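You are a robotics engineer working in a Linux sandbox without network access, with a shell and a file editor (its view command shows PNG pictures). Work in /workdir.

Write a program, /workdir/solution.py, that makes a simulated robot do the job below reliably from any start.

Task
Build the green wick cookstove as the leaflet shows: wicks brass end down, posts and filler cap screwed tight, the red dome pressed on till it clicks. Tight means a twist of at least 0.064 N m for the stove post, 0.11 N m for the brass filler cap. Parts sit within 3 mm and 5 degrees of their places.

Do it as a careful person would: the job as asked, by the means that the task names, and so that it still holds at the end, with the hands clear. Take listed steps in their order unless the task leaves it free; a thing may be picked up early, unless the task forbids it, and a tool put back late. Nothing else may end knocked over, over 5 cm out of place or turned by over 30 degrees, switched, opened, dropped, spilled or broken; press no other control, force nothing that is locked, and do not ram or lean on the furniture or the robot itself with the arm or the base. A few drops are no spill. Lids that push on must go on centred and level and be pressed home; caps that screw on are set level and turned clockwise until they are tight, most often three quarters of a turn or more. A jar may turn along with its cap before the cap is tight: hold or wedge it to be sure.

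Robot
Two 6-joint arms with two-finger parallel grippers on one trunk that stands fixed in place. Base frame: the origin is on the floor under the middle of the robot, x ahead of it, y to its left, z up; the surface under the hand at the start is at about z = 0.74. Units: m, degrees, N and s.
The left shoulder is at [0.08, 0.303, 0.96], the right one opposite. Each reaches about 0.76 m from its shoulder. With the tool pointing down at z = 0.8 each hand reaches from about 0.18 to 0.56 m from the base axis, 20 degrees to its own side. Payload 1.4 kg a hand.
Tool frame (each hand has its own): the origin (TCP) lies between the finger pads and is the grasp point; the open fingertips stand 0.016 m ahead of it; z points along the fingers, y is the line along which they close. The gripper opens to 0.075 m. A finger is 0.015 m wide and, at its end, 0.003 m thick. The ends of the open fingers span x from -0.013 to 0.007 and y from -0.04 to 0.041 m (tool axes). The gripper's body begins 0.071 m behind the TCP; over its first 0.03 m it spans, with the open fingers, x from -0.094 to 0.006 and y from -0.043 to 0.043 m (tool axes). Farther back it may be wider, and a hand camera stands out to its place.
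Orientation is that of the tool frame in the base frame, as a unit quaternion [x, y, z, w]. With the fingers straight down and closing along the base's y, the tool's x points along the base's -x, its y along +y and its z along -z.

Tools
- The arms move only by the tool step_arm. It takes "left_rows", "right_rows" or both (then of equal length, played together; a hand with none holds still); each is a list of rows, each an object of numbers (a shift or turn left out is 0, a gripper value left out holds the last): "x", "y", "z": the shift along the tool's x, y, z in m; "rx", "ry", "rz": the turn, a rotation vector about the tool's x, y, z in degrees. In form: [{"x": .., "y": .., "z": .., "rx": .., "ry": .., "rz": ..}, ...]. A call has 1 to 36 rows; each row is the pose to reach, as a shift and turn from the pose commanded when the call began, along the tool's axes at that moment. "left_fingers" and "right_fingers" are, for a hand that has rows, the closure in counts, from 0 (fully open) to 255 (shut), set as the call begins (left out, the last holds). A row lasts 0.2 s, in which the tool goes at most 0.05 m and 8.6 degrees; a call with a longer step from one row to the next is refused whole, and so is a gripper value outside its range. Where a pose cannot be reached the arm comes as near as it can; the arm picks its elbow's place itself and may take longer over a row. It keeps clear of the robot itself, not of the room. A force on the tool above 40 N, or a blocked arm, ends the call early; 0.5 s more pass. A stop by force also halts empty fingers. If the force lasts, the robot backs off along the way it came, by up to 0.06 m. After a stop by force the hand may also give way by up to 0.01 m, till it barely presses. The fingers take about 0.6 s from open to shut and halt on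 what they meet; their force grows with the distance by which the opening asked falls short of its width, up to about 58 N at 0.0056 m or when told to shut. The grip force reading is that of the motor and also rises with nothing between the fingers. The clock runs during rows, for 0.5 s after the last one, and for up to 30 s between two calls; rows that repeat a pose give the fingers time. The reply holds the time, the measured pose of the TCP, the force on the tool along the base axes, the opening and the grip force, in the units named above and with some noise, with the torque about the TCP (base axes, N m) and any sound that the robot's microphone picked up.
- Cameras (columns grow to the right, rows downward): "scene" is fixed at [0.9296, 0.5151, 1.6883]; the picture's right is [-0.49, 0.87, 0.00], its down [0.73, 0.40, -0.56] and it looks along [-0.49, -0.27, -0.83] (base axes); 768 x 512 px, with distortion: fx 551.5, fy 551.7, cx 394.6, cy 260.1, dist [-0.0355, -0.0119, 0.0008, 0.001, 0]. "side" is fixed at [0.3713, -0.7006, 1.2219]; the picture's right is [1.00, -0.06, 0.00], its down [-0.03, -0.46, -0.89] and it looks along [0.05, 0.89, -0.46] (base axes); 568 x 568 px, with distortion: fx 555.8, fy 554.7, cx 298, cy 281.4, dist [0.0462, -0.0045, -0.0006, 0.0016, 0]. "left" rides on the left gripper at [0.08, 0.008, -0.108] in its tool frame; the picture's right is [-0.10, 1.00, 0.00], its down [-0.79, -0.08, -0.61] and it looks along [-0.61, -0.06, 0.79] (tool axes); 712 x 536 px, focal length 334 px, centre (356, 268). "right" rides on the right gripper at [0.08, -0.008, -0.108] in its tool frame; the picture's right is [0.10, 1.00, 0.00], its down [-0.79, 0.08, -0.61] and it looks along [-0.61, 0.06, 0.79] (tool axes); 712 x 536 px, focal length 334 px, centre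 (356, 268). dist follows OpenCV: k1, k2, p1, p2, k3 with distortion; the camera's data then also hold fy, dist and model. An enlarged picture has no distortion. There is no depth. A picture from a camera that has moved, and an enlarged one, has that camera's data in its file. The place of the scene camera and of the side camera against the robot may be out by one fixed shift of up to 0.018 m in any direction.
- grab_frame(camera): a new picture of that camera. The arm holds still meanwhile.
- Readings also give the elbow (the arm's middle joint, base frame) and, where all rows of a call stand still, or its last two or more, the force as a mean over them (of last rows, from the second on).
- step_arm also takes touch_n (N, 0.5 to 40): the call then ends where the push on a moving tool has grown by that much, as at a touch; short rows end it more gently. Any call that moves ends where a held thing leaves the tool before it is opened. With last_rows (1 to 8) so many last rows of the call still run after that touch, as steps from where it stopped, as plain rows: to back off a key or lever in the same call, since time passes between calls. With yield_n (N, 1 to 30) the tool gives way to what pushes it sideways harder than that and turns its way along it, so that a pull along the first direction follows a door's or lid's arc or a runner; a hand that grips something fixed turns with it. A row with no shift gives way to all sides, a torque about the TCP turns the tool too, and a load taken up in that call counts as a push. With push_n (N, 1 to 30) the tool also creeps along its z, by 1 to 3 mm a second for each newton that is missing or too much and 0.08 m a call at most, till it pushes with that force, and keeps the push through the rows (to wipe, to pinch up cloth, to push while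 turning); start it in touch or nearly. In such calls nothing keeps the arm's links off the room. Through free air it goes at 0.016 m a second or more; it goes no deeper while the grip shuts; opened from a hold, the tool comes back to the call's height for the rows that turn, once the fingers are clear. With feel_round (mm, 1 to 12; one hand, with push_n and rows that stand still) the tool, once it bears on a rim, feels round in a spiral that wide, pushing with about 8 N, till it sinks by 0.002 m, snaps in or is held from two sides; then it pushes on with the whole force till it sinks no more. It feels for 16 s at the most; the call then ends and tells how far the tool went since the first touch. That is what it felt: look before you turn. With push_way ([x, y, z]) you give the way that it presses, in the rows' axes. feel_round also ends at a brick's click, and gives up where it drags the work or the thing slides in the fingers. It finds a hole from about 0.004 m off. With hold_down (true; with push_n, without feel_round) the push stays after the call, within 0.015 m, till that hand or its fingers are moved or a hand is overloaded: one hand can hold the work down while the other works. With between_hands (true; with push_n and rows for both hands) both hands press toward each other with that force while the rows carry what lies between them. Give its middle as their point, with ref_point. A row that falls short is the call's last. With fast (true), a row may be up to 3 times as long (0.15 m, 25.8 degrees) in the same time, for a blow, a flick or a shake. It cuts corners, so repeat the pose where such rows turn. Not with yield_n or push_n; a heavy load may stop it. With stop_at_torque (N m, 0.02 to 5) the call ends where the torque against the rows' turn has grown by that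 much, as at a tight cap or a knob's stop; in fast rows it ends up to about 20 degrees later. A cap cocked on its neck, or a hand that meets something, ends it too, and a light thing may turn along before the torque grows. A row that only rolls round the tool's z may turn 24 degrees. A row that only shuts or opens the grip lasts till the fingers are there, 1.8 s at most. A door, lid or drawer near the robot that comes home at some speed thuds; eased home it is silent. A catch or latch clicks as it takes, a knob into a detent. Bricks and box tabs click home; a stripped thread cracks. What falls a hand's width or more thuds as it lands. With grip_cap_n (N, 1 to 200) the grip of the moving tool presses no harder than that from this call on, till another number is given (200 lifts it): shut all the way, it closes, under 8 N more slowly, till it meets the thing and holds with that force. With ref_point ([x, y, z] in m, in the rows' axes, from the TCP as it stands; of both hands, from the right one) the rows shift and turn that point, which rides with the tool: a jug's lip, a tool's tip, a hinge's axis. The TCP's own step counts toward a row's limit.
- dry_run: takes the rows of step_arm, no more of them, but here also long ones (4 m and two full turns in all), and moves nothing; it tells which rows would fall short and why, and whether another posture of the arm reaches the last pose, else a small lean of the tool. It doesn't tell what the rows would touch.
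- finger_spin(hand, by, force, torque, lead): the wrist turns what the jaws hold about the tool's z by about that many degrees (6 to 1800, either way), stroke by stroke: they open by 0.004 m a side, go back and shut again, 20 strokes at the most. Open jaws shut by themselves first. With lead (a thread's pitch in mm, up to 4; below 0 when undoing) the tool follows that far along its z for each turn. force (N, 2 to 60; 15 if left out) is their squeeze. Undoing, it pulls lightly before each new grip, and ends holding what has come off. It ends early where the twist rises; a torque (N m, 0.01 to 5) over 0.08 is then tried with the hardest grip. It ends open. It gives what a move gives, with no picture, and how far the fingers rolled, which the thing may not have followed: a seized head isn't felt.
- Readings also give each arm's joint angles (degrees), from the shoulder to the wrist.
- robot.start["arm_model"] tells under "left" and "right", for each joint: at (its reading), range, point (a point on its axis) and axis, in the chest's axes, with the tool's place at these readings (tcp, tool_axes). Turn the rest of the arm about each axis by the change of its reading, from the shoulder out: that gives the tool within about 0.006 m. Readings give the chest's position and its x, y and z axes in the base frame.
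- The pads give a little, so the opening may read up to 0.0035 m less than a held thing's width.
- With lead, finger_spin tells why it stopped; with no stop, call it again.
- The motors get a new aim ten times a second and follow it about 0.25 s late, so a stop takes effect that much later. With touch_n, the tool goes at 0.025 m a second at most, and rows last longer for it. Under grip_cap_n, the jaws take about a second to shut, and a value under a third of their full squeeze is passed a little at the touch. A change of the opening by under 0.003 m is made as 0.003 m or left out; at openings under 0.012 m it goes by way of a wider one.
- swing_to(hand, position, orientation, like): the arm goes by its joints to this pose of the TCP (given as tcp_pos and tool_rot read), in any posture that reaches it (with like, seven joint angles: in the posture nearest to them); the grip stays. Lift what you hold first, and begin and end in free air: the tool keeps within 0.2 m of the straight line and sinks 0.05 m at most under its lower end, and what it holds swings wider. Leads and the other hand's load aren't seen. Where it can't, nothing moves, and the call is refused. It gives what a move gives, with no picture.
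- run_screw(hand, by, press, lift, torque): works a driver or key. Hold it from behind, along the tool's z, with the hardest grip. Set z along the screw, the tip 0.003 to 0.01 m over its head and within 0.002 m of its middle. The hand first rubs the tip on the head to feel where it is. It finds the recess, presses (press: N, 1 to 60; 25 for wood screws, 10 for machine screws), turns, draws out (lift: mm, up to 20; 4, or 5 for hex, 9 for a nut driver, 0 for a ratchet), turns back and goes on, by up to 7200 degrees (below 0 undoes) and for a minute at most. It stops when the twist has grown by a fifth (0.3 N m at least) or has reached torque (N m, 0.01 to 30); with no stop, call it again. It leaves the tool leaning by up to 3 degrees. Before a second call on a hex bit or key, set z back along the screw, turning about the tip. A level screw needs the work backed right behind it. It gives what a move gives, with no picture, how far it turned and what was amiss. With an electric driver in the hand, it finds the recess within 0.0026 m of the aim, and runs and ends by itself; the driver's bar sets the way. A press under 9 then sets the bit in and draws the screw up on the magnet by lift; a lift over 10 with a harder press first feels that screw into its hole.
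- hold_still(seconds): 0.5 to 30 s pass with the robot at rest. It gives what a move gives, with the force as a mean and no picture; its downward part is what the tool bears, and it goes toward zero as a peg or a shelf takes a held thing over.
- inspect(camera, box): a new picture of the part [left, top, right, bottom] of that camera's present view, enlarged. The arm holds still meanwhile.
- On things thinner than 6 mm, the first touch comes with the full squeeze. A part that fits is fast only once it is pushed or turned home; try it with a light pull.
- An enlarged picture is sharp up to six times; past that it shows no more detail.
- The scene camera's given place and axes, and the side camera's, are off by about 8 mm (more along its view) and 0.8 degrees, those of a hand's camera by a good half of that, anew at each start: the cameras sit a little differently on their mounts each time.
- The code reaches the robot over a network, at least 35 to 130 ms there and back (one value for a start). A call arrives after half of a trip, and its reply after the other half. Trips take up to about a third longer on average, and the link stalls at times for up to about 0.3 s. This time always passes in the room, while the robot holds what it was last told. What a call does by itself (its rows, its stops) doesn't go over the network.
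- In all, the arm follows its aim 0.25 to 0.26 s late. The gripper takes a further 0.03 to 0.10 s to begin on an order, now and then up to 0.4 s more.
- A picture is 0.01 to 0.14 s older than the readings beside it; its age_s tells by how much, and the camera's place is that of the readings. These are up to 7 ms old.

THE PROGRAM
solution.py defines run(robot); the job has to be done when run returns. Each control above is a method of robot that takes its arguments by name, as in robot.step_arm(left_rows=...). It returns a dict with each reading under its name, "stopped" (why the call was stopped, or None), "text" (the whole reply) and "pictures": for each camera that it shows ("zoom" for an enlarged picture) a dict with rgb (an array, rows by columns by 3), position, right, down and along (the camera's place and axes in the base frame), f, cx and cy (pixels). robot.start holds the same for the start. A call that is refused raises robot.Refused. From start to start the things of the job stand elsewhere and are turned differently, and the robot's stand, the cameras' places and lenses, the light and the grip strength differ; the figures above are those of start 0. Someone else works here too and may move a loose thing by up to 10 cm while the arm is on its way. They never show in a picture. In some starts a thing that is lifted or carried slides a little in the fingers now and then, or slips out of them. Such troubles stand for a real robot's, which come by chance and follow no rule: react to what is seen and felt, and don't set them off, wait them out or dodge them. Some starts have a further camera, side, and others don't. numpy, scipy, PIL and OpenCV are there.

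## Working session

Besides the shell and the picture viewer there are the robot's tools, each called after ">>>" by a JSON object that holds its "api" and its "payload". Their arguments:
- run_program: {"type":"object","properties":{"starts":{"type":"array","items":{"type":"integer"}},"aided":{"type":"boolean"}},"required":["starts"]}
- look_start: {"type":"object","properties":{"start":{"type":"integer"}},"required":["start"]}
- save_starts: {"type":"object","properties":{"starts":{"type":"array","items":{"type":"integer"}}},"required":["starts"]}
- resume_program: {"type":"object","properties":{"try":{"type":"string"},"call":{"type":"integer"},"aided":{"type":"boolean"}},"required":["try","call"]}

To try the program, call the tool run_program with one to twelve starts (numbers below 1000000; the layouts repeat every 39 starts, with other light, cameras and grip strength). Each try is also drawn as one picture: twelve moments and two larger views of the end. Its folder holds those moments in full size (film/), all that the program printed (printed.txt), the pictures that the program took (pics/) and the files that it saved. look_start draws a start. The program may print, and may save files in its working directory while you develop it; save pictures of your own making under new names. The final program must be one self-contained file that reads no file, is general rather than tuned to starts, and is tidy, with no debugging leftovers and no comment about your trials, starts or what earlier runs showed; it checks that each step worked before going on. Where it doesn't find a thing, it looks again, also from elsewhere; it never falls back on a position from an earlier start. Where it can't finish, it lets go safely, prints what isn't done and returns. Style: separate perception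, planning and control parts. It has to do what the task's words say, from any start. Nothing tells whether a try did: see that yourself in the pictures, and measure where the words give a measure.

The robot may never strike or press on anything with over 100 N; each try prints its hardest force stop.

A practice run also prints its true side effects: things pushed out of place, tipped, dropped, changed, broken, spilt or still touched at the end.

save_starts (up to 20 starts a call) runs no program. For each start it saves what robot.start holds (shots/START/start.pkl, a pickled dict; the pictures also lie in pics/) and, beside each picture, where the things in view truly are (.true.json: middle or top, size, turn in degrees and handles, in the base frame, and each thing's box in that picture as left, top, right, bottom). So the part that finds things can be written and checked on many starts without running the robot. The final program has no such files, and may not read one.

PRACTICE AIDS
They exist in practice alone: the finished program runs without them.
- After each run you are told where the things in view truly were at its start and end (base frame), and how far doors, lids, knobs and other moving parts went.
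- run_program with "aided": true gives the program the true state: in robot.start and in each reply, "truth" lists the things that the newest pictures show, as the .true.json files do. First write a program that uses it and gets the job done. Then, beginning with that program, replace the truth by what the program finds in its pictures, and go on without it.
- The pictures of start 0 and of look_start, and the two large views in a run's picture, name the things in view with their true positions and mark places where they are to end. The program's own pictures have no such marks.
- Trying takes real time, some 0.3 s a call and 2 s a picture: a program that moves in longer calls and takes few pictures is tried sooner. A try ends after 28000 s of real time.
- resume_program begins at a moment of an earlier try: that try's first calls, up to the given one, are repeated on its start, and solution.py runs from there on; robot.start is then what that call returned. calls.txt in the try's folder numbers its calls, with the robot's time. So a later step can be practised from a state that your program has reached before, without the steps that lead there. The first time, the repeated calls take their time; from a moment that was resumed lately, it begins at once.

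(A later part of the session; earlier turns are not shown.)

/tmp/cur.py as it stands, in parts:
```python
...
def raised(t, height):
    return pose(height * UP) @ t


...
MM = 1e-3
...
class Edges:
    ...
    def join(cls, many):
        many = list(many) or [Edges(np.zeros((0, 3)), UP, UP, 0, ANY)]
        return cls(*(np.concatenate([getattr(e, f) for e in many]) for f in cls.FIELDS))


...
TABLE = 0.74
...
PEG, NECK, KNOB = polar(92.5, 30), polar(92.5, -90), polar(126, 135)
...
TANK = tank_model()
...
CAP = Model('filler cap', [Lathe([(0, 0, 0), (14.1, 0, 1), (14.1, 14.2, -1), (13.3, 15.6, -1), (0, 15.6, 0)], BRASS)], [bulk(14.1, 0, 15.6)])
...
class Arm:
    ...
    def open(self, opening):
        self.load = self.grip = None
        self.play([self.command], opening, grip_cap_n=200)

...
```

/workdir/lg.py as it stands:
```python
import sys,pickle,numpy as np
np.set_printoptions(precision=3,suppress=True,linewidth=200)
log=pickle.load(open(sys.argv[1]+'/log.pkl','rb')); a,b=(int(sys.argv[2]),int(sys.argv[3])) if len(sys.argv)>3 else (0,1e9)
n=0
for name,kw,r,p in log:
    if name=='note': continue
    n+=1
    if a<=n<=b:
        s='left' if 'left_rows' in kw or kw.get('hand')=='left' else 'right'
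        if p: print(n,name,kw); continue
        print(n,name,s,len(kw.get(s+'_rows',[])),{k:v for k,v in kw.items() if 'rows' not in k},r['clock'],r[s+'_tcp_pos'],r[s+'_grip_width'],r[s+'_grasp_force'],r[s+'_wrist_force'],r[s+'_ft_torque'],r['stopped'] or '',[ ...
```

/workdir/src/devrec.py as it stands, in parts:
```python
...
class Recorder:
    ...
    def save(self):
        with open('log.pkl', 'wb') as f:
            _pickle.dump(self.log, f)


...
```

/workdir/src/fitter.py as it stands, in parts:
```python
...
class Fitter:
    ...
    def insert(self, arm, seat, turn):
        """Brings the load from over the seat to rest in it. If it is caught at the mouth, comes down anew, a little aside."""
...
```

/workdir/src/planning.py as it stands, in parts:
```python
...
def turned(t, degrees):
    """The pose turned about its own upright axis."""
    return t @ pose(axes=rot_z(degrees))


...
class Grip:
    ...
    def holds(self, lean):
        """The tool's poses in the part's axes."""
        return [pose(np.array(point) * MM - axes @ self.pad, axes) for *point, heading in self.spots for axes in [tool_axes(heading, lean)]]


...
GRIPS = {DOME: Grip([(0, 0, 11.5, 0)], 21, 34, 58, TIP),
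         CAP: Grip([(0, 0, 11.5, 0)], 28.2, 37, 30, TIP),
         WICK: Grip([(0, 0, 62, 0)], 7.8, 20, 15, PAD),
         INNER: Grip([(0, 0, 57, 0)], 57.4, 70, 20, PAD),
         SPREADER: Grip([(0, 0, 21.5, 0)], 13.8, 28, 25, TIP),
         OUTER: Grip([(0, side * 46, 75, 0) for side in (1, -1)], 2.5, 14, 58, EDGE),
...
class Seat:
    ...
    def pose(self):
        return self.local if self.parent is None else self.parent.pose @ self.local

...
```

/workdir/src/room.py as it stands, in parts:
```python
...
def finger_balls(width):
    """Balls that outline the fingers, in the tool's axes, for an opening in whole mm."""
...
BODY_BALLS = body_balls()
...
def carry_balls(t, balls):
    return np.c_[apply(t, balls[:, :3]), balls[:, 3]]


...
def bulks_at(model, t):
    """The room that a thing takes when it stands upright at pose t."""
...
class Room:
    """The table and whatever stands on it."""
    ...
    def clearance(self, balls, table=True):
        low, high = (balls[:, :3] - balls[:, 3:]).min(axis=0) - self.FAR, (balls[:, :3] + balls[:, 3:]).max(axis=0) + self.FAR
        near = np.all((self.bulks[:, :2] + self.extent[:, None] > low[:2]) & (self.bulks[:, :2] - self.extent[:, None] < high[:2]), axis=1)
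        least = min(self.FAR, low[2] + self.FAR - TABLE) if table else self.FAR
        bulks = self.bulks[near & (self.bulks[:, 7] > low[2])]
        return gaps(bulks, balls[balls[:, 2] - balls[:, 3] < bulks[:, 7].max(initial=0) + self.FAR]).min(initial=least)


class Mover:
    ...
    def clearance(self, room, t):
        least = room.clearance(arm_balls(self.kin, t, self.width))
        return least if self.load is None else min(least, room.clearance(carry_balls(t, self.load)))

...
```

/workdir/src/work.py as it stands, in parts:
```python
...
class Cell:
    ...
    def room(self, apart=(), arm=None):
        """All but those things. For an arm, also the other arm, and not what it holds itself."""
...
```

```bash
cd /workdir && python lg.py runs/034_start70 241 252 | cut -c1-200; python show.py runs/034_start70 252 309; python - <<'E'
from PIL import Image
a=Image.open('/workdir/runs/034_start70/film/06_311s.png'); b=Image.open('/workdir/runs/034_start70/film/07_429s.png'); m=Image.open('/workdir/v/m.png')
print(a.size,m.size)
o=Image.new('RGB',(1424,536+500))
o.paste(m,(0,0))
w,h=a.size
box=(int(w*.36),int(h*.38),int(w*.72),int(h*.78))
o.paste(a.crop(box).resize((700,500),Image.LANCZOS),(0,536)); o.paste(b.crop(box).resize((700,500),Image.LANCZOS),(712,536))
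o.save('/workdir/v/m2.png')
E
```

```text
241 step_arm left 1 {'grip_cap_n': 200, 'left_fingers': 129} 341.2 [0.4797, 0.0773, 0.8219] 0.037 0.0 [-0.7, 0.4, 0.7] [-0.02, 0.02, -0.04]  
242 inspect {'camera': 'left', 'box': [212, 0, 712, 376]}
243 step_arm left 12 {} 344.8 [0.4793, 0.0815, 0.8215] 0.0372 0.8 [-4.1, 3.6, 0.6] [0.04, 0.02, 0.0]  
244 step_arm left 1 {} 345.6 [0.4783, 0.0756, 0.8188] 0.0372 0.7 [0.0, -1.7, 1.1] [0.08, 0.16, 0.03]  
245 step_arm left 1 {} 346.4 [0.4801, 0.0727, 0.8194] 0.0372 1.6 [-4.0, 3.1, -1.0] [-0.01, -0.01, 0.0]  
246 step_arm left 4 {'grip_cap_n': 30, 'left_fingers': 255} 348.1 [0.4807, 0.0719, 0.8194] 0.0271 25.6 [-4.5, 2.4, -0.2] [0.02, 0.02, 0.03]  
247 step_arm left 14 {'stop_at_torque': 0.15} 349.5 [0.4788, 0.0753, 0.8196] 0.0274 25.6 [-2.0, 2.4, 0.6] [-0.11, -0.05, -0.02] stopped in row 4 (left hand): the torque grew by the amount asked; the c
248 step_arm left 2 {} 350.4 [0.4781, 0.0744, 0.8195] 0.0274 25.8 [0.9, -1.5, 5.5] [0.08, 0.09, 0.07]  
249 step_arm left 2 {} 351.5 [0.4777, 0.0756, 0.8198] 0.0274 26.5 [-0.5, -1.3, 2.5] [-0.06, -0.06, 0.06]  
250 step_arm left 2 {} 352.6 [0.4776, 0.0771, 0.8199] 0.0274 25.9 [0.8, -1.7, 3.2] [-0.12, -0.13, 0.09]  
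251 step_arm left 1 {'grip_cap_n': 200, 'left_fingers': 129} 354.0 [0.4772, 0.0774, 0.8199] 0.0372 0.1 [0.8, -0.6, 0.6] [-0.03, -0.01, -0.01]  
252 inspect {'camera': 'left', 'box': [189, 80, 595, 385]}
252 runs/034_start70/pics/282_zoom.png [('tank', 0.16), ('filler cap', 0.81)]
309 runs/034_start70/pics/343_zoom.png [('tank', 0.23), ('filler cap', 0.66)]
(640, 400) (1424, 536)
```

View /workdir/v/m2.png

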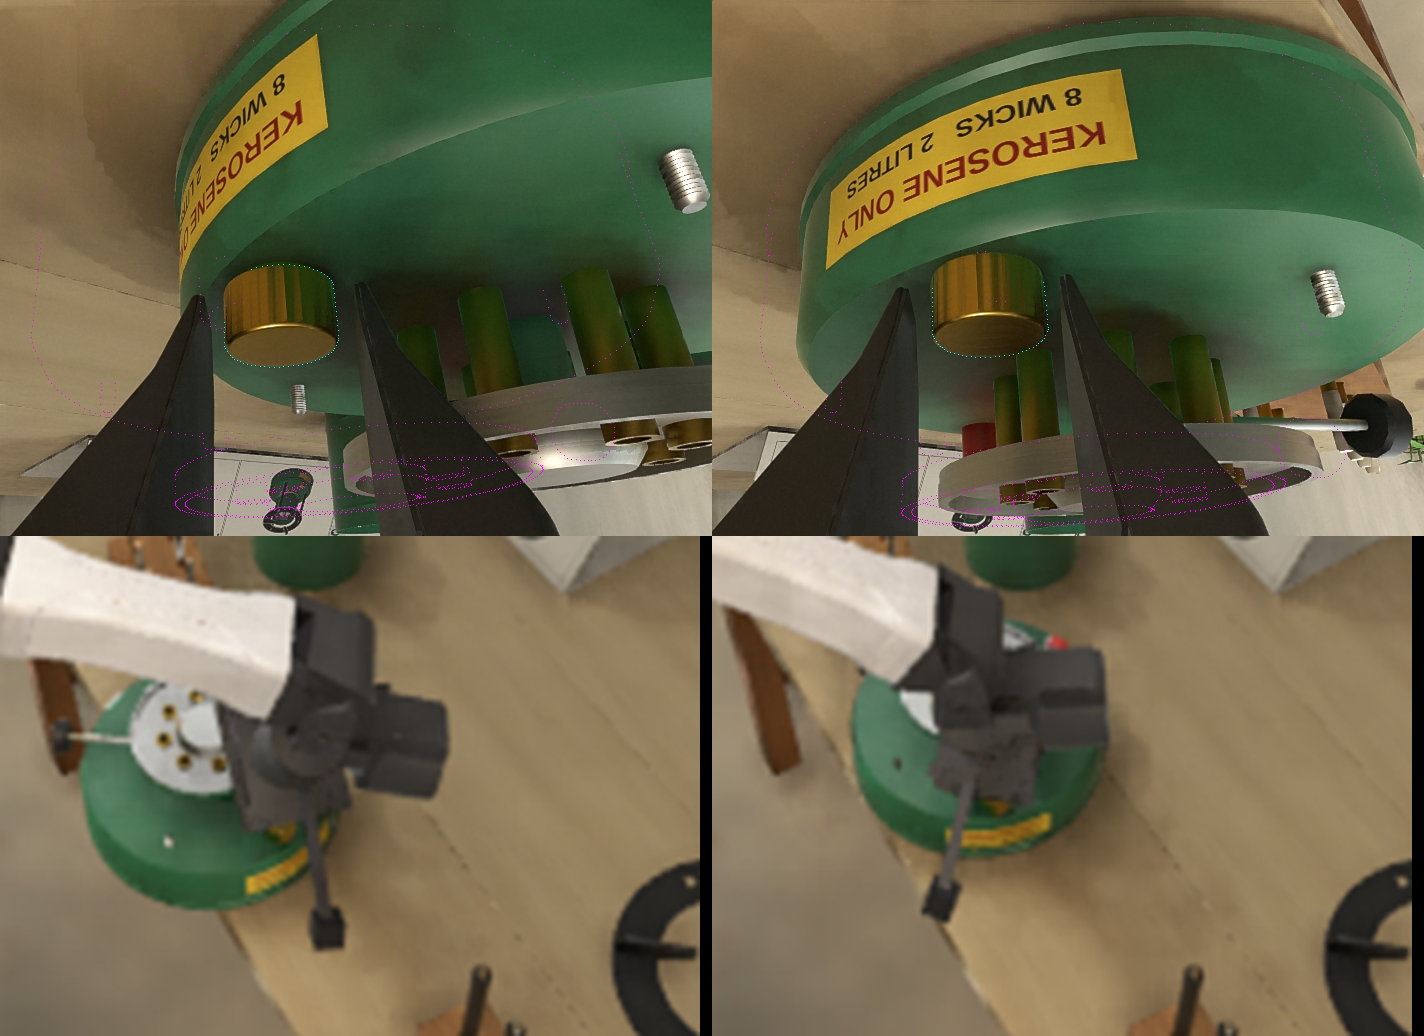

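```bash
cd /workdir && cat > t69.py <<'E'
import sys; sys.path.insert(0,'src')
from staging import *
np.set_printoptions(linewidth=250,suppress=True,precision=1)
tank=pose([.5,0,TABLE]); room=Room([bulks_at(TANK,tank)[[1,2,3,6,7]]])
seat=tank@pose(np.r_[NECK,55.5]*MM)
H=np.arange(-180,181,15)
print('      ',H.astype(float))
for lean in (14,19,24,29,34,39,44,49,54):
  for op,up in ((28,2),(37,2),(34,2),(37,22)):
    row=[]
    for h in H:
        t=raised(turned(seat,90+h),up*MM)@GRIPS[CAP].holds(lean)[0]
        row.append(min(20,room.clearance(carry_balls(t,np.r_[finger_balls(op),BODY_BALLS]),table=False)*1e3))
    print(lean,op,'%2d'%up,' '.join('%5.1f'%v for v in row))
E
python t69.py; grep -h "TWIST filler" runs/0*/dev.txt | cut -c1-80
```

```text
       [-180. -165. -150. -135. -120. -105.  -90.  -75.  -60.  -45.  -30.  -15.    0.   15.   30.   45.   60.   75.   90.  105.  120.  135.  150.  165.  180.]
14 28  2  15.7  11.7   5.8   1.6  -0.1   0.9   4.6   5.8   2.3  -0.4  -0.3   2.3   6.0   2.3  -0.3  -0.4   2.3   5.8   4.6   0.9  -0.1   1.6   5.8  11.7  15.7
14 37  2  16.6  11.6   4.6  -0.3  -1.2  -0.9   0.2   1.4  -1.9  -2.8  -2.2   2.1   7.1   2.1  -2.2  -2.8  -1.9   1.4   0.2  -0.9  -1.2  -0.3   4.6  11.6  16.6
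14 34  2  16.3  11.7   4.9  -0.2  -0.3  -0.3   1.7   2.9  -0.5  -2.5  -1.6   2.2   6.7   2.2  -1.6  -2.5  -0.5   2.9   1.7  -0.3  -0.3  -0.2   4.9  11.7  16.3
14 37 22  20.0  16.2  10.6   6.4   3.8   3.5   5.4   4.5   2.6   2.8   5.1   8.5  13.3   8.5   5.1   2.8   2.6   4.5   5.4   3.5   3.8   6.4  10.6  16.2  20.0
19 28  2  12.6   8.2   3.2  -0.5  -1.5   0.6   4.9   6.5   3.3   1.4   2.0   5.2   9.4   5.2   2.0   1.4   3.3   6.5   4.9   0.6  -1.5  -0.5   3.2   8.2  12.6
19 37  2  13.5   8.5   1.9  -1.6  -2.4  -1.6   0.8   2.2  -0.6  -1.0   0.3   5.0  10.4   5.0   0.3  -1.0  -0.6   2.2   0.8  -1.6  -2.4  -1.6   1.9   8.5  13.5
19 34  2  13.1   8.4   2.3  -1.6  -1.6  -1.6   2.3   3.6   0.5  -0.6   0.8   5.0  10.1   5.0   0.8  -0.6   0.5   3.6   2.3  -1.6  -1.6  -1.6   2.3   8.4  13.1
19 37 22  19.6  14.6   9.1   5.1   3.2   3.2   5.6   4.7   3.1   3.9   6.6  10.1  15.1  10.1   6.6   3.9   3.1   4.7   5.6   3.2   3.2   5.1   9.1  14.6  19.6
24 28  2   8.9   4.7   0.8  -2.5  -2.7   0.3   4.6   7.3   4.5   3.5   4.7   8.1  12.2   8.1   4.7   3.5   4.5   7.3   4.6   0.3  -2.7  -2.5   0.8   4.7   8.9
24 37  2   9.8   5.1  -0.6  -3.2  -3.2  -3.2   1.5   3.1   0.8   0.9   3.0   7.8  13.2   7.8   3.0   0.9   0.8   3.1   1.5  -3.2  -3.2  -3.2  -0.6   5.1   9.8
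24 34  2   9.5   4.9  -0.2  -3.2  -3.2  -2.7   2.3   4.5   2.0   1.6   3.6   7.9  12.9   7.9   3.6   1.6   2.0   4.5   2.3  -2.7  -3.2  -3.2  -0.2   4.9   9.5
24 37 22  17.6  12.8   7.6   3.8   2.2   2.8   5.6   5.1   4.0   5.0   7.8  11.6  16.7  11.6   7.8   5.0   4.0   5.1   5.6   2.8   2.2   3.8   7.6  12.8  17.6
29 28  2   5.2   1.5  -1.5  -4.3  -3.7  -0.1   5.2   8.2   6.0   5.9   7.7  11.2  15.3  11.2   7.7   5.9   6.0   8.2   5.2  -0.1  -3.7  -4.3  -1.5   1.5   5.2
29 37  2   6.1   1.9  -2.9  -4.9  -4.9  -4.3   1.0   3.7   2.1   2.9   6.1  11.0  16.2  11.0   6.1   2.9   2.1   3.7   1.0  -4.3  -4.9  -4.9  -2.9   1.9   6.1
29 34  2   5.8   1.7  -2.5  -4.9  -4.9  -2.8   2.4   5.2   3.4   3.9   6.6  11.0  15.9  11.0   6.6   3.9   3.4   5.2   2.4  -2.8  -4.9  -4.9  -2.5   1.7   5.8
29 37 22  15.7  10.9   5.8   2.6   1.1   2.2   5.7   5.3   4.6   6.1   9.1  13.0  18.0  13.0   9.1   6.1   4.6   5.3   5.7   2.2   1.1   2.6   5.8  10.9  15.7
34 28  2   1.6  -1.2  -3.1  -3.1  -3.1  -2.2   5.7   8.6   7.4   8.0  10.4  14.2  18.1  14.2  10.4   8.0   7.4   8.6   5.7  -2.2  -3.1  -3.1  -3.1  -1.2   1.6
34 37  2   2.6  -0.8  -3.1  -3.1  -3.1  -3.1   2.0   4.2   3.5   5.1   8.8  14.0  19.0  14.0   8.8   5.1   3.5   4.2   2.0  -3.1  -3.1  -3.1  -3.1  -0.8   2.6
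34 34  2   2.2  -0.9  -3.1  -3.1  -3.1  -2.9   3.4   5.7   4.8   6.1   9.3  14.1  18.7  14.1   9.3   6.1   4.8   5.7   3.4  -2.9  -3.1  -3.1  -3.1  -0.9   2.2
34 37 22  13.6   8.9   4.2   1.6   0.5   2.0   5.9   5.6   5.3   7.0  10.1  14.1  19.1  14.1  10.1   7.0   5.3   5.6   5.9   2.0   0.5   1.6   4.2   8.9  13.6
39 28  2  -9.9  -9.9  -4.8  -4.8  -4.8  -2.1   6.5   9.3   8.9  10.3  13.1  16.4  20.0  16.4  13.1  10.3   8.9   9.3   6.5  -2.1  -4.8  -4.8  -4.8  -9.9  -9.9
39 37  2  -9.9  -9.9  -4.8  -4.8  -4.8  -4.8   2.5   4.9   5.1   7.4  11.5  15.9  20.0  15.9  11.5   7.4   5.1   4.9   2.5  -4.8  -4.8  -4.8  -4.8  -9.9  -9.9
39 34  2  -9.9  -9.9  -4.8  -4.8  -4.8  -4.8   3.8   6.4   6.4   8.4  12.0  16.0  20.0  16.0  12.0   8.4   6.4   6.4   3.8  -4.8  -4.8  -4.8  -4.8  -9.9  -9.9
39 37 22  10.1   7.0   2.6   0.2   0.1   1.2   6.0   5.9   5.9   7.9  11.2  15.3  20.0  15.3  11.2   7.9   5.9   5.9   6.0   1.2   0.1   0.2   2.6   7.0  10.1
44 28  2 -23.2 -20.7  -5.0  -3.6  -3.5  -3.5   7.0   9.9  10.3  12.0  14.9  17.9  20.0  17.9  14.9  12.0  10.3   9.9   7.0  -3.5  -3.5  -3.6  -5.0 -20.7 -23.2
44 37  2 -23.2 -20.7  -5.0  -5.0  -3.5  -3.5   3.0   5.6   6.6   9.2  13.3  17.5  20.0  17.5  13.3   9.2   6.6   5.6   3.0  -3.5  -3.5  -5.0  -5.0 -20.7 -23.2
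44 34  2 -23.2 -20.7  -5.0  -5.0  -3.5  -3.5   4.4   7.0   7.8  10.1  13.8  17.6  20.0  17.6  13.8  10.1   7.8   7.0   4.4  -3.5  -3.5  -5.0  -5.0 -20.7 -23.2
44 37 22  -3.2  -3.0   0.7  -1.4  -1.4   0.9   6.2   6.1   6.4   8.3  11.9  16.5  20.0  16.5  11.9   8.3   6.4   6.1   6.2   0.9  -1.4  -1.4   0.7  -3.0  -3.2
49 28  2 -21.0 -17.9  -6.7  -3.7  -3.4  -3.2   7.1  10.6  11.3  13.3  16.4  19.3  20.0  19.3  16.4  13.3  11.3  10.6   7.1  -3.2  -3.4  -3.7  -3.7 -17.9 -21.0
49 37  2 -21.0 -17.9  -6.7  -3.7  -3.4  -3.4   3.4   6.3   7.7  10.6  14.7  18.9  20.0  18.9  14.7  10.6   7.7   6.3   3.4  -3.4  -3.4  -3.7  -3.7 -17.9 -21.0
49 34  2 -21.0 -17.9  -6.7  -3.7  -3.4  -3.4   4.6   7.8   8.9  11.5  15.2  19.0  20.0  19.0  15.2  11.5   8.9   7.8   4.6  -3.4  -3.4  -3.7  -3.7 -17.9 -21.0
49 37 22 -16.8 -15.0  -1.1  -2.0  -2.0   0.4   6.3   6.4   6.5   8.3  11.9  16.7  20.0  16.7  11.9   8.3   6.5   6.4   6.3   0.4  -2.0  -2.0  -1.1 -15.0 -16.8
54 28  2 -16.0 -20.3 -10.2  -3.9  -3.9  -3.9   7.4  11.2  12.3  14.7  17.6  20.0  20.0  20.0  17.6  14.7  12.3  11.2   7.4  -3.9  -3.9  -3.9  -3.9 -10.6 -16.0
54 37  2 -16.0 -20.3 -10.2  -3.9  -3.9  -3.9   3.2   6.9   8.7  12.0  16.0  20.0  20.0  20.0  16.0  12.0   8.7   6.9   3.2  -3.9  -3.9  -3.9  -3.9 -10.6 -16.0
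54 34  2 -16.0 -20.3 -10.2  -3.9  -3.9  -3.9   4.6   8.3   9.9  12.9  16.5  20.0  20.0  20.0  16.5  12.9   9.9   8.3   4.6  -3.9  -3.9  -3.9  -3.9 -10.6 -16.0
54 37 22 -22.0 -17.5  -2.6  -2.9  -2.9   0.3   6.2   6.5   6.5   8.4  11.9  16.7  20.0  16.7  11.9   8.4   6.5   6.5   6.2   0.3  -2.9  -2.9  -2.0 -17.5 -22.0
[106 47 367] TWIST filler cap left 29 0.02097341150176346 120.0
[175 57 500] TWIST filler cap left 34 0.020629165080756538 120.0
[146 57 416] TWIST filler cap left 29 0.02097341150176346 120.0
[145 68 384] TWIST filler cap left 29 0.02097341150176346 120.0
[203 78 522] TWIST filler cap left 29 0.02097341150176346 105.0
```

```bash
cd /workdir && awk -F'[][ ]' '$2>=578 && $2<=665' runs/034_start43/dev.txt | cut -c1-150 | grep -v -E "obs (tank|outer)" | head -120; python show.py runs/034_start43 599 619
```

```text
[579 143 1259] obs post f477 score 0.90 n81 [-0.02  2.27 -1.84  1.24  0.47  0.03]
[579 143 1259] held [-0.25  2.31 -0.52  1.53  0.27  0.31]
[585 145 1282] obs post f334 score 0.89 n55 [ 1.09 -5.56 -1.53 -1.22 -0.37 -0.01]
[585 145 1282] obs post f489 score 0.93 n37 [-6.16  1.52  1.56 -1.59  2.32 -0.06]
[586 145 1285] drop 23.2 miss [-0.55 -4.05 33.68  0.62  0.68] F [2.2 1.5 0.7] w12.6  
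[587 145 1287] drop 10.0 miss [-0.26 -0.88 23.37  0.48  0.2 ] F [ 3.   2.3 -0.2] w12.6  
[588 145 1288] drop 4.7 miss [ 0.28 -0.44 19.68  0.27  0.1 ] F [ 1.3  2.3 -0.2] w12.6  
[590 145 1290] obs post f334 score 0.89 n58 [ 0.39 -2.27 -0.92 -0.63 -0.06 -0.01]
[590 145 1290] obs post f749 score 0.90 n73 [-1.16  0.9   0.32 -0.3   0.22 -0.05]
[591 145 1292] drop 2.4 miss [ 0.1  -0.28 19.68  0.04 -0.14] F [ 1.3  1.5 -1. ] w12.6  
[592 145 1293] drop 2.4 miss [ 1.58  0.98 18.28  0.24 -0.07] F [-1.8 -2.3 -2. ] w12.6  
[593 145 1294] drop 2.4 miss [ 0.17 -0.46 15.69  0.46  0.27] F [ 0.7  0.6 -0.8] w12.6  
[594 145 1295] drop 2.4 miss [-0.36 -0.34 12.43  0.45  0.26] F [-0.1  0.7 -0.8] w12.6  
[595 145 1297] drop 2.4 miss [ 0.41  0.54 11.6   0.31  0.11] F [ 1.5 -0.1 -0.5] w12.6  
[596 145 1298] drop 2.4 miss [-0.41 -0.19  6.68  0.5   0.19] F [-1.4 -1.  -1.4] w12.6  
[597 145 1300] drop 5.1 miss [-0.24  0.47  2.7   0.42  0.1 ] F [0.5 0.3 2.8] w12.6  
[599 146 1303] SLID post [np.float64(0.0), np.float64(0.92), np.float64(0.91), np.float64(0.91), np.float64(0.91)]
[599 146 1304] obs post f334 score 0.90 n46 [-0.09 -3.74 -0.64 -1.34  0.39 -0.02]
[599 146 1304] obs post f587 score 0.90 n52 [-1.29  2.23  0.24  0.86  0.13 -0.05]
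[599 146 1304] on thread? miss [ 0.77 -0.58 -4.21  0.13  0.3 ] F [0.5 0.3 2.8] w12.6  
[599 146 1304] HOP post -0.2
[600 146 1309] drop 0.0 miss [ 0.23 -0.73 -4.54  0.38  0.63] F [-2.3 -2.5 -2.5] w12.6  
[604 148 1320] obs post f334 score 0.91 n37 [  0.64 -11.21  -0.46  -5.09  -0.17  -0.05]
[604 148 1320] obs post f511 score 0.91 n42 [-8.22  7.42  4.85  3.39  2.38  0.01]
[605 148 1323] drop 15.5 miss [-0.26 -0.36 29.97  0.39  0.41] F [ 3.3  2.6 -0.1] w12.6  
[606 148 1324] drop 6.3 miss [-1.18  0.52 22.08  0.58  0.1 ] F [1.7 2.1 0.7] w12.6  
[607 148 1325] drop 3.4 miss [ 0.09  2.2  22.54  0.33 -0.11] F [-0.6  0.   0.5] w12.6  
[609 148 1328] obs post f334 score 0.90 n56 [ 1.03 -2.95 -0.95 -0.71 -0.24 -0.02]
[609 148 1328] obs post f736 score 0.92 n72 [-1.5   1.66  1.94 -0.23  0.41 -0.03]
[610 148 1330] drop 2.4 miss [ 0.57 -0.31 20.99  0.14  0.02] F [-1.2 -0.9 -2.1] w12.6  
[611 148 1331] drop 2.4 miss [-0.84 -0.77 18.65  0.41  0.18] F [ 0.9  0.6 -0.6] w12.6  
[612 148 1332] drop 2.4 miss [-0.28  0.15 16.14  0.38  0.1 ] F [ 0.8  0.8 -0.8] w12.6  
[613 148 1333] drop 2.4 miss [ 0.21  0.85 14.32  0.38  0.1 ] F [-0.5  0.  -0.9] w12.6  
[614 148 1334] drop 2.4 miss [-0.75 -0.28  9.33  0.59  0.3 ] F [ 2.1  1.  -1. ] w12.6  
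[615 148 1335] drop 2.4 miss [-0.53 -0.24  6.56  0.58  0.29] F [ 1.5  1.5 -0.7] w12.6  
[616 148 1337] drop 5.0 miss [-0.7  -0.42  3.32  0.42  0.55] F [ 0.3 -0.1 -0.7] w12.6  
[617 148 1339] drop 1.7 miss [-0.11 -0.72  2.91  0.35  0.47] F [1.2 1.  5.1] w12.6  
[619 149 1342] SLID post [np.float64(0.0), np.float64(1.04), np.float64(1.04), np.float64(1.04), np.float64(1.04)]
[619 149 1342] obs post f334 score 0.90 n45 [-0.13 -3.81 -0.61 -1.43  0.   -0.01]
[619 149 1342] obs post f587 score 0.91 n52 [-1.79  1.78  0.31  0.52  0.41 -0.05]
[619 149 1342] on thread? miss [ 0.49 -0.38 -4.09  0.09  0.25] F [1.2 1.  5.1] w12.6  
[619 149 1342] HOP post 0.7
[620 149 1347] drop 0.0 miss [ 0.55  1.23 -4.52  0.49 -0.05] F [-3.3 -3.5 -1.1] w12.6  
[624 151 1356] obs post f334 score 0.90 n29 [-0.14 -8.18 -0.37 -3.57  0.26 -0.04]
[624 151 1356] obs post f527 score 0.92 n46 [-7.17  6.95  4.01  2.64  1.92 -0.04]
[625 151 1358] drop 6.0 miss [-0.09  0.73 28.07  0.59  0.15] F [2.9 2.5 0.6] w12.6  
[626 151 1359] drop 4.4 miss [-0.82  0.62 22.76  0.59  0.33] F [-0.1 -1.5 -0.9] w12.6  
[627 151 1360] drop 4.1 miss [ 0.31  1.01 21.01  0.23  0.11] F [-2.2 -1.2 -2. ] w12.6  
[630 151 1364] obs post f334 score 0.89 n57 [ 1.43 -1.59 -1.44 -0.2  -0.37 -0.03]
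[630 151 1364] obs post f738 score 0.92 n74 [-1.6   1.85  1.94 -0.18  0.49 -0.02]
[631 151 1365] drop 2.4 miss [ 0.44 -0.84 20.7   0.21  0.05] F [-2.1 -2.7 -1.5] w12.6  
[632 151 1366] drop 2.4 miss [ 0.39 -0.27 18.81  0.28  0.12] F [-1.6 -1.1 -0.8] w12.6  
[633 151 1367] drop 2.4 miss [-0.72 -0.73 14.89  0.61  0.37] F [-1.6 -2.  -2.1] w12.6  
[634 151 1368] drop 2.4 miss [-0.93 -0.36 11.92  0.64  0.35] F [2.  1.1 1.1] w12.6  
[635 151 1370] drop 0.5 miss [-1.03 -0.36 11.82  0.64  0.35] F [2.  1.1 0.6] w12.6  
[636 151 1371] drop 0.5 miss [-0.59 -0.51 11.61  0.7   0.29] F [-1.  -1.4 -0.1] w12.6  
[637 151 1372] drop 2.4 miss [0.5  0.57 6.58 0.24 0.01] F [ 2.1  2.  -0.2] w12.6  
[638 151 1374] drop 5.0 miss [ 0.98  1.15  3.57  0.09 -0.14] F [3.5 2.  2.3] w12.6  
[640 152 1377] SLID post [np.float64(0.0), np.float64(0.82), np.float64(0.82), np.float64(0.82), np.float64(0.8)]
[640 152 1377] obs post f334 score 0.88 n46 [-0.83 -3.18 -0.51 -0.96  0.4  -0.01]
[640 152 1377] obs post f586 score 0.91 n54 [-1.18  2.15  0.28  0.79  0.07 -0.02]
[640 152 1377] on thread? miss [  0.49  -0.53 -10.95   0.01   0.31] F [3.5 2.  2.3] w12.6  
[640 152 1377] HOP post -0.9
[641 152 1381] drop 0.0 miss [  2.49   0.46 -11.6   -0.2    0.51] F [-3.4 -2.  -3.4] w11.9  
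[645 154 1389] obs post f334 score 0.91 n21 [ 1.28 -6.61 -0.3  -2.63 -0.6  -0.05]
[645 154 1389] obs post f561 score 0.93 n53 [-10.27   6.73   9.65   1.86   3.17  -0.07]
[646 154 1391] drop 4.9 miss [-1.73  0.45 21.3   0.87  0.1 ] F [-1.7 -2.4 -1.1] w11.9  
[647 154 1392] drop 2.6 miss [-1.95  0.41 17.57  0.78  0.22] F [ 1.3  0.7 -1.7] w11.9  
[650 154 1397] obs post f334 score 0.89 n59 [ 0.8  -1.93 -0.74 -0.28 -0.3  -0.02]
[650 154 1397] obs post f749 score 0.91 n80 [-1.63  0.9   1.25 -0.37  0.5  -0.03]
[651 154 1398] drop 2.4 miss [-1.53 -0.92 15.71  0.44  0.11] F [ 2.2  3.2 -0.9] w11.9  
[652 154 1399] drop 2.4 miss [ 1.32  1.94 17.06  0.13 -0.23] F [0.  0.3 0.1] w11.9  
[653 154 1400] drop 2.4 miss [-0.4   0.81 13.2   0.5   0.12] F [-2. -3.  0.] w11.9  
[654 154 1401] drop 0.5 miss [ 0.35 -0.42 12.87  0.26  0.49] F [ 0.6 -0.3 -0.7] w11.9  
[655 154 1402] drop 2.4 miss [ 0.55 -1.5  10.3   0.52  0.36] F [1.8 1.9 0.5] w11.9  
[656 154 1403] drop 2.4 miss [-1.11 -1.08  6.58  0.79  0.51] F [ 2.   1.5 -0.3] w11.9  
[657 154 1405] drop 5.0 miss [-0.99 -0.05  2.17  0.56  0.28] F [1.7 1.7 2.9] w11.9  
[660 155 1411] obs post f334 score 0.89 n52 [-0.91 -0.91 -0.72  0.11  0.49  0.  ]
[660 155 1411] obs post f590 score 0.90 n61 [-1.    0.43  0.25 -0.3  -0.05 -0.02]
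[660 155 1411] on thread? miss [ 0.36 -0.21  2.66  0.01  0.29] F [1.3 2.5 1.4] w11.9  
599 runs/034_start43/pics/642_right.png [('tank', 0.86), ('post', 0.9)]
599 runs/034_start43/pics/643_zoom.png [('tank', 0.76), ('post', 0.9)]
619 runs/034_start43/pics/663_right.png [('tank', 0.88), ('post', 0.9)]
619 runs/034_start43/pics/664_zoom.png [('tank', 0.75), ('post', 0.91)]
```

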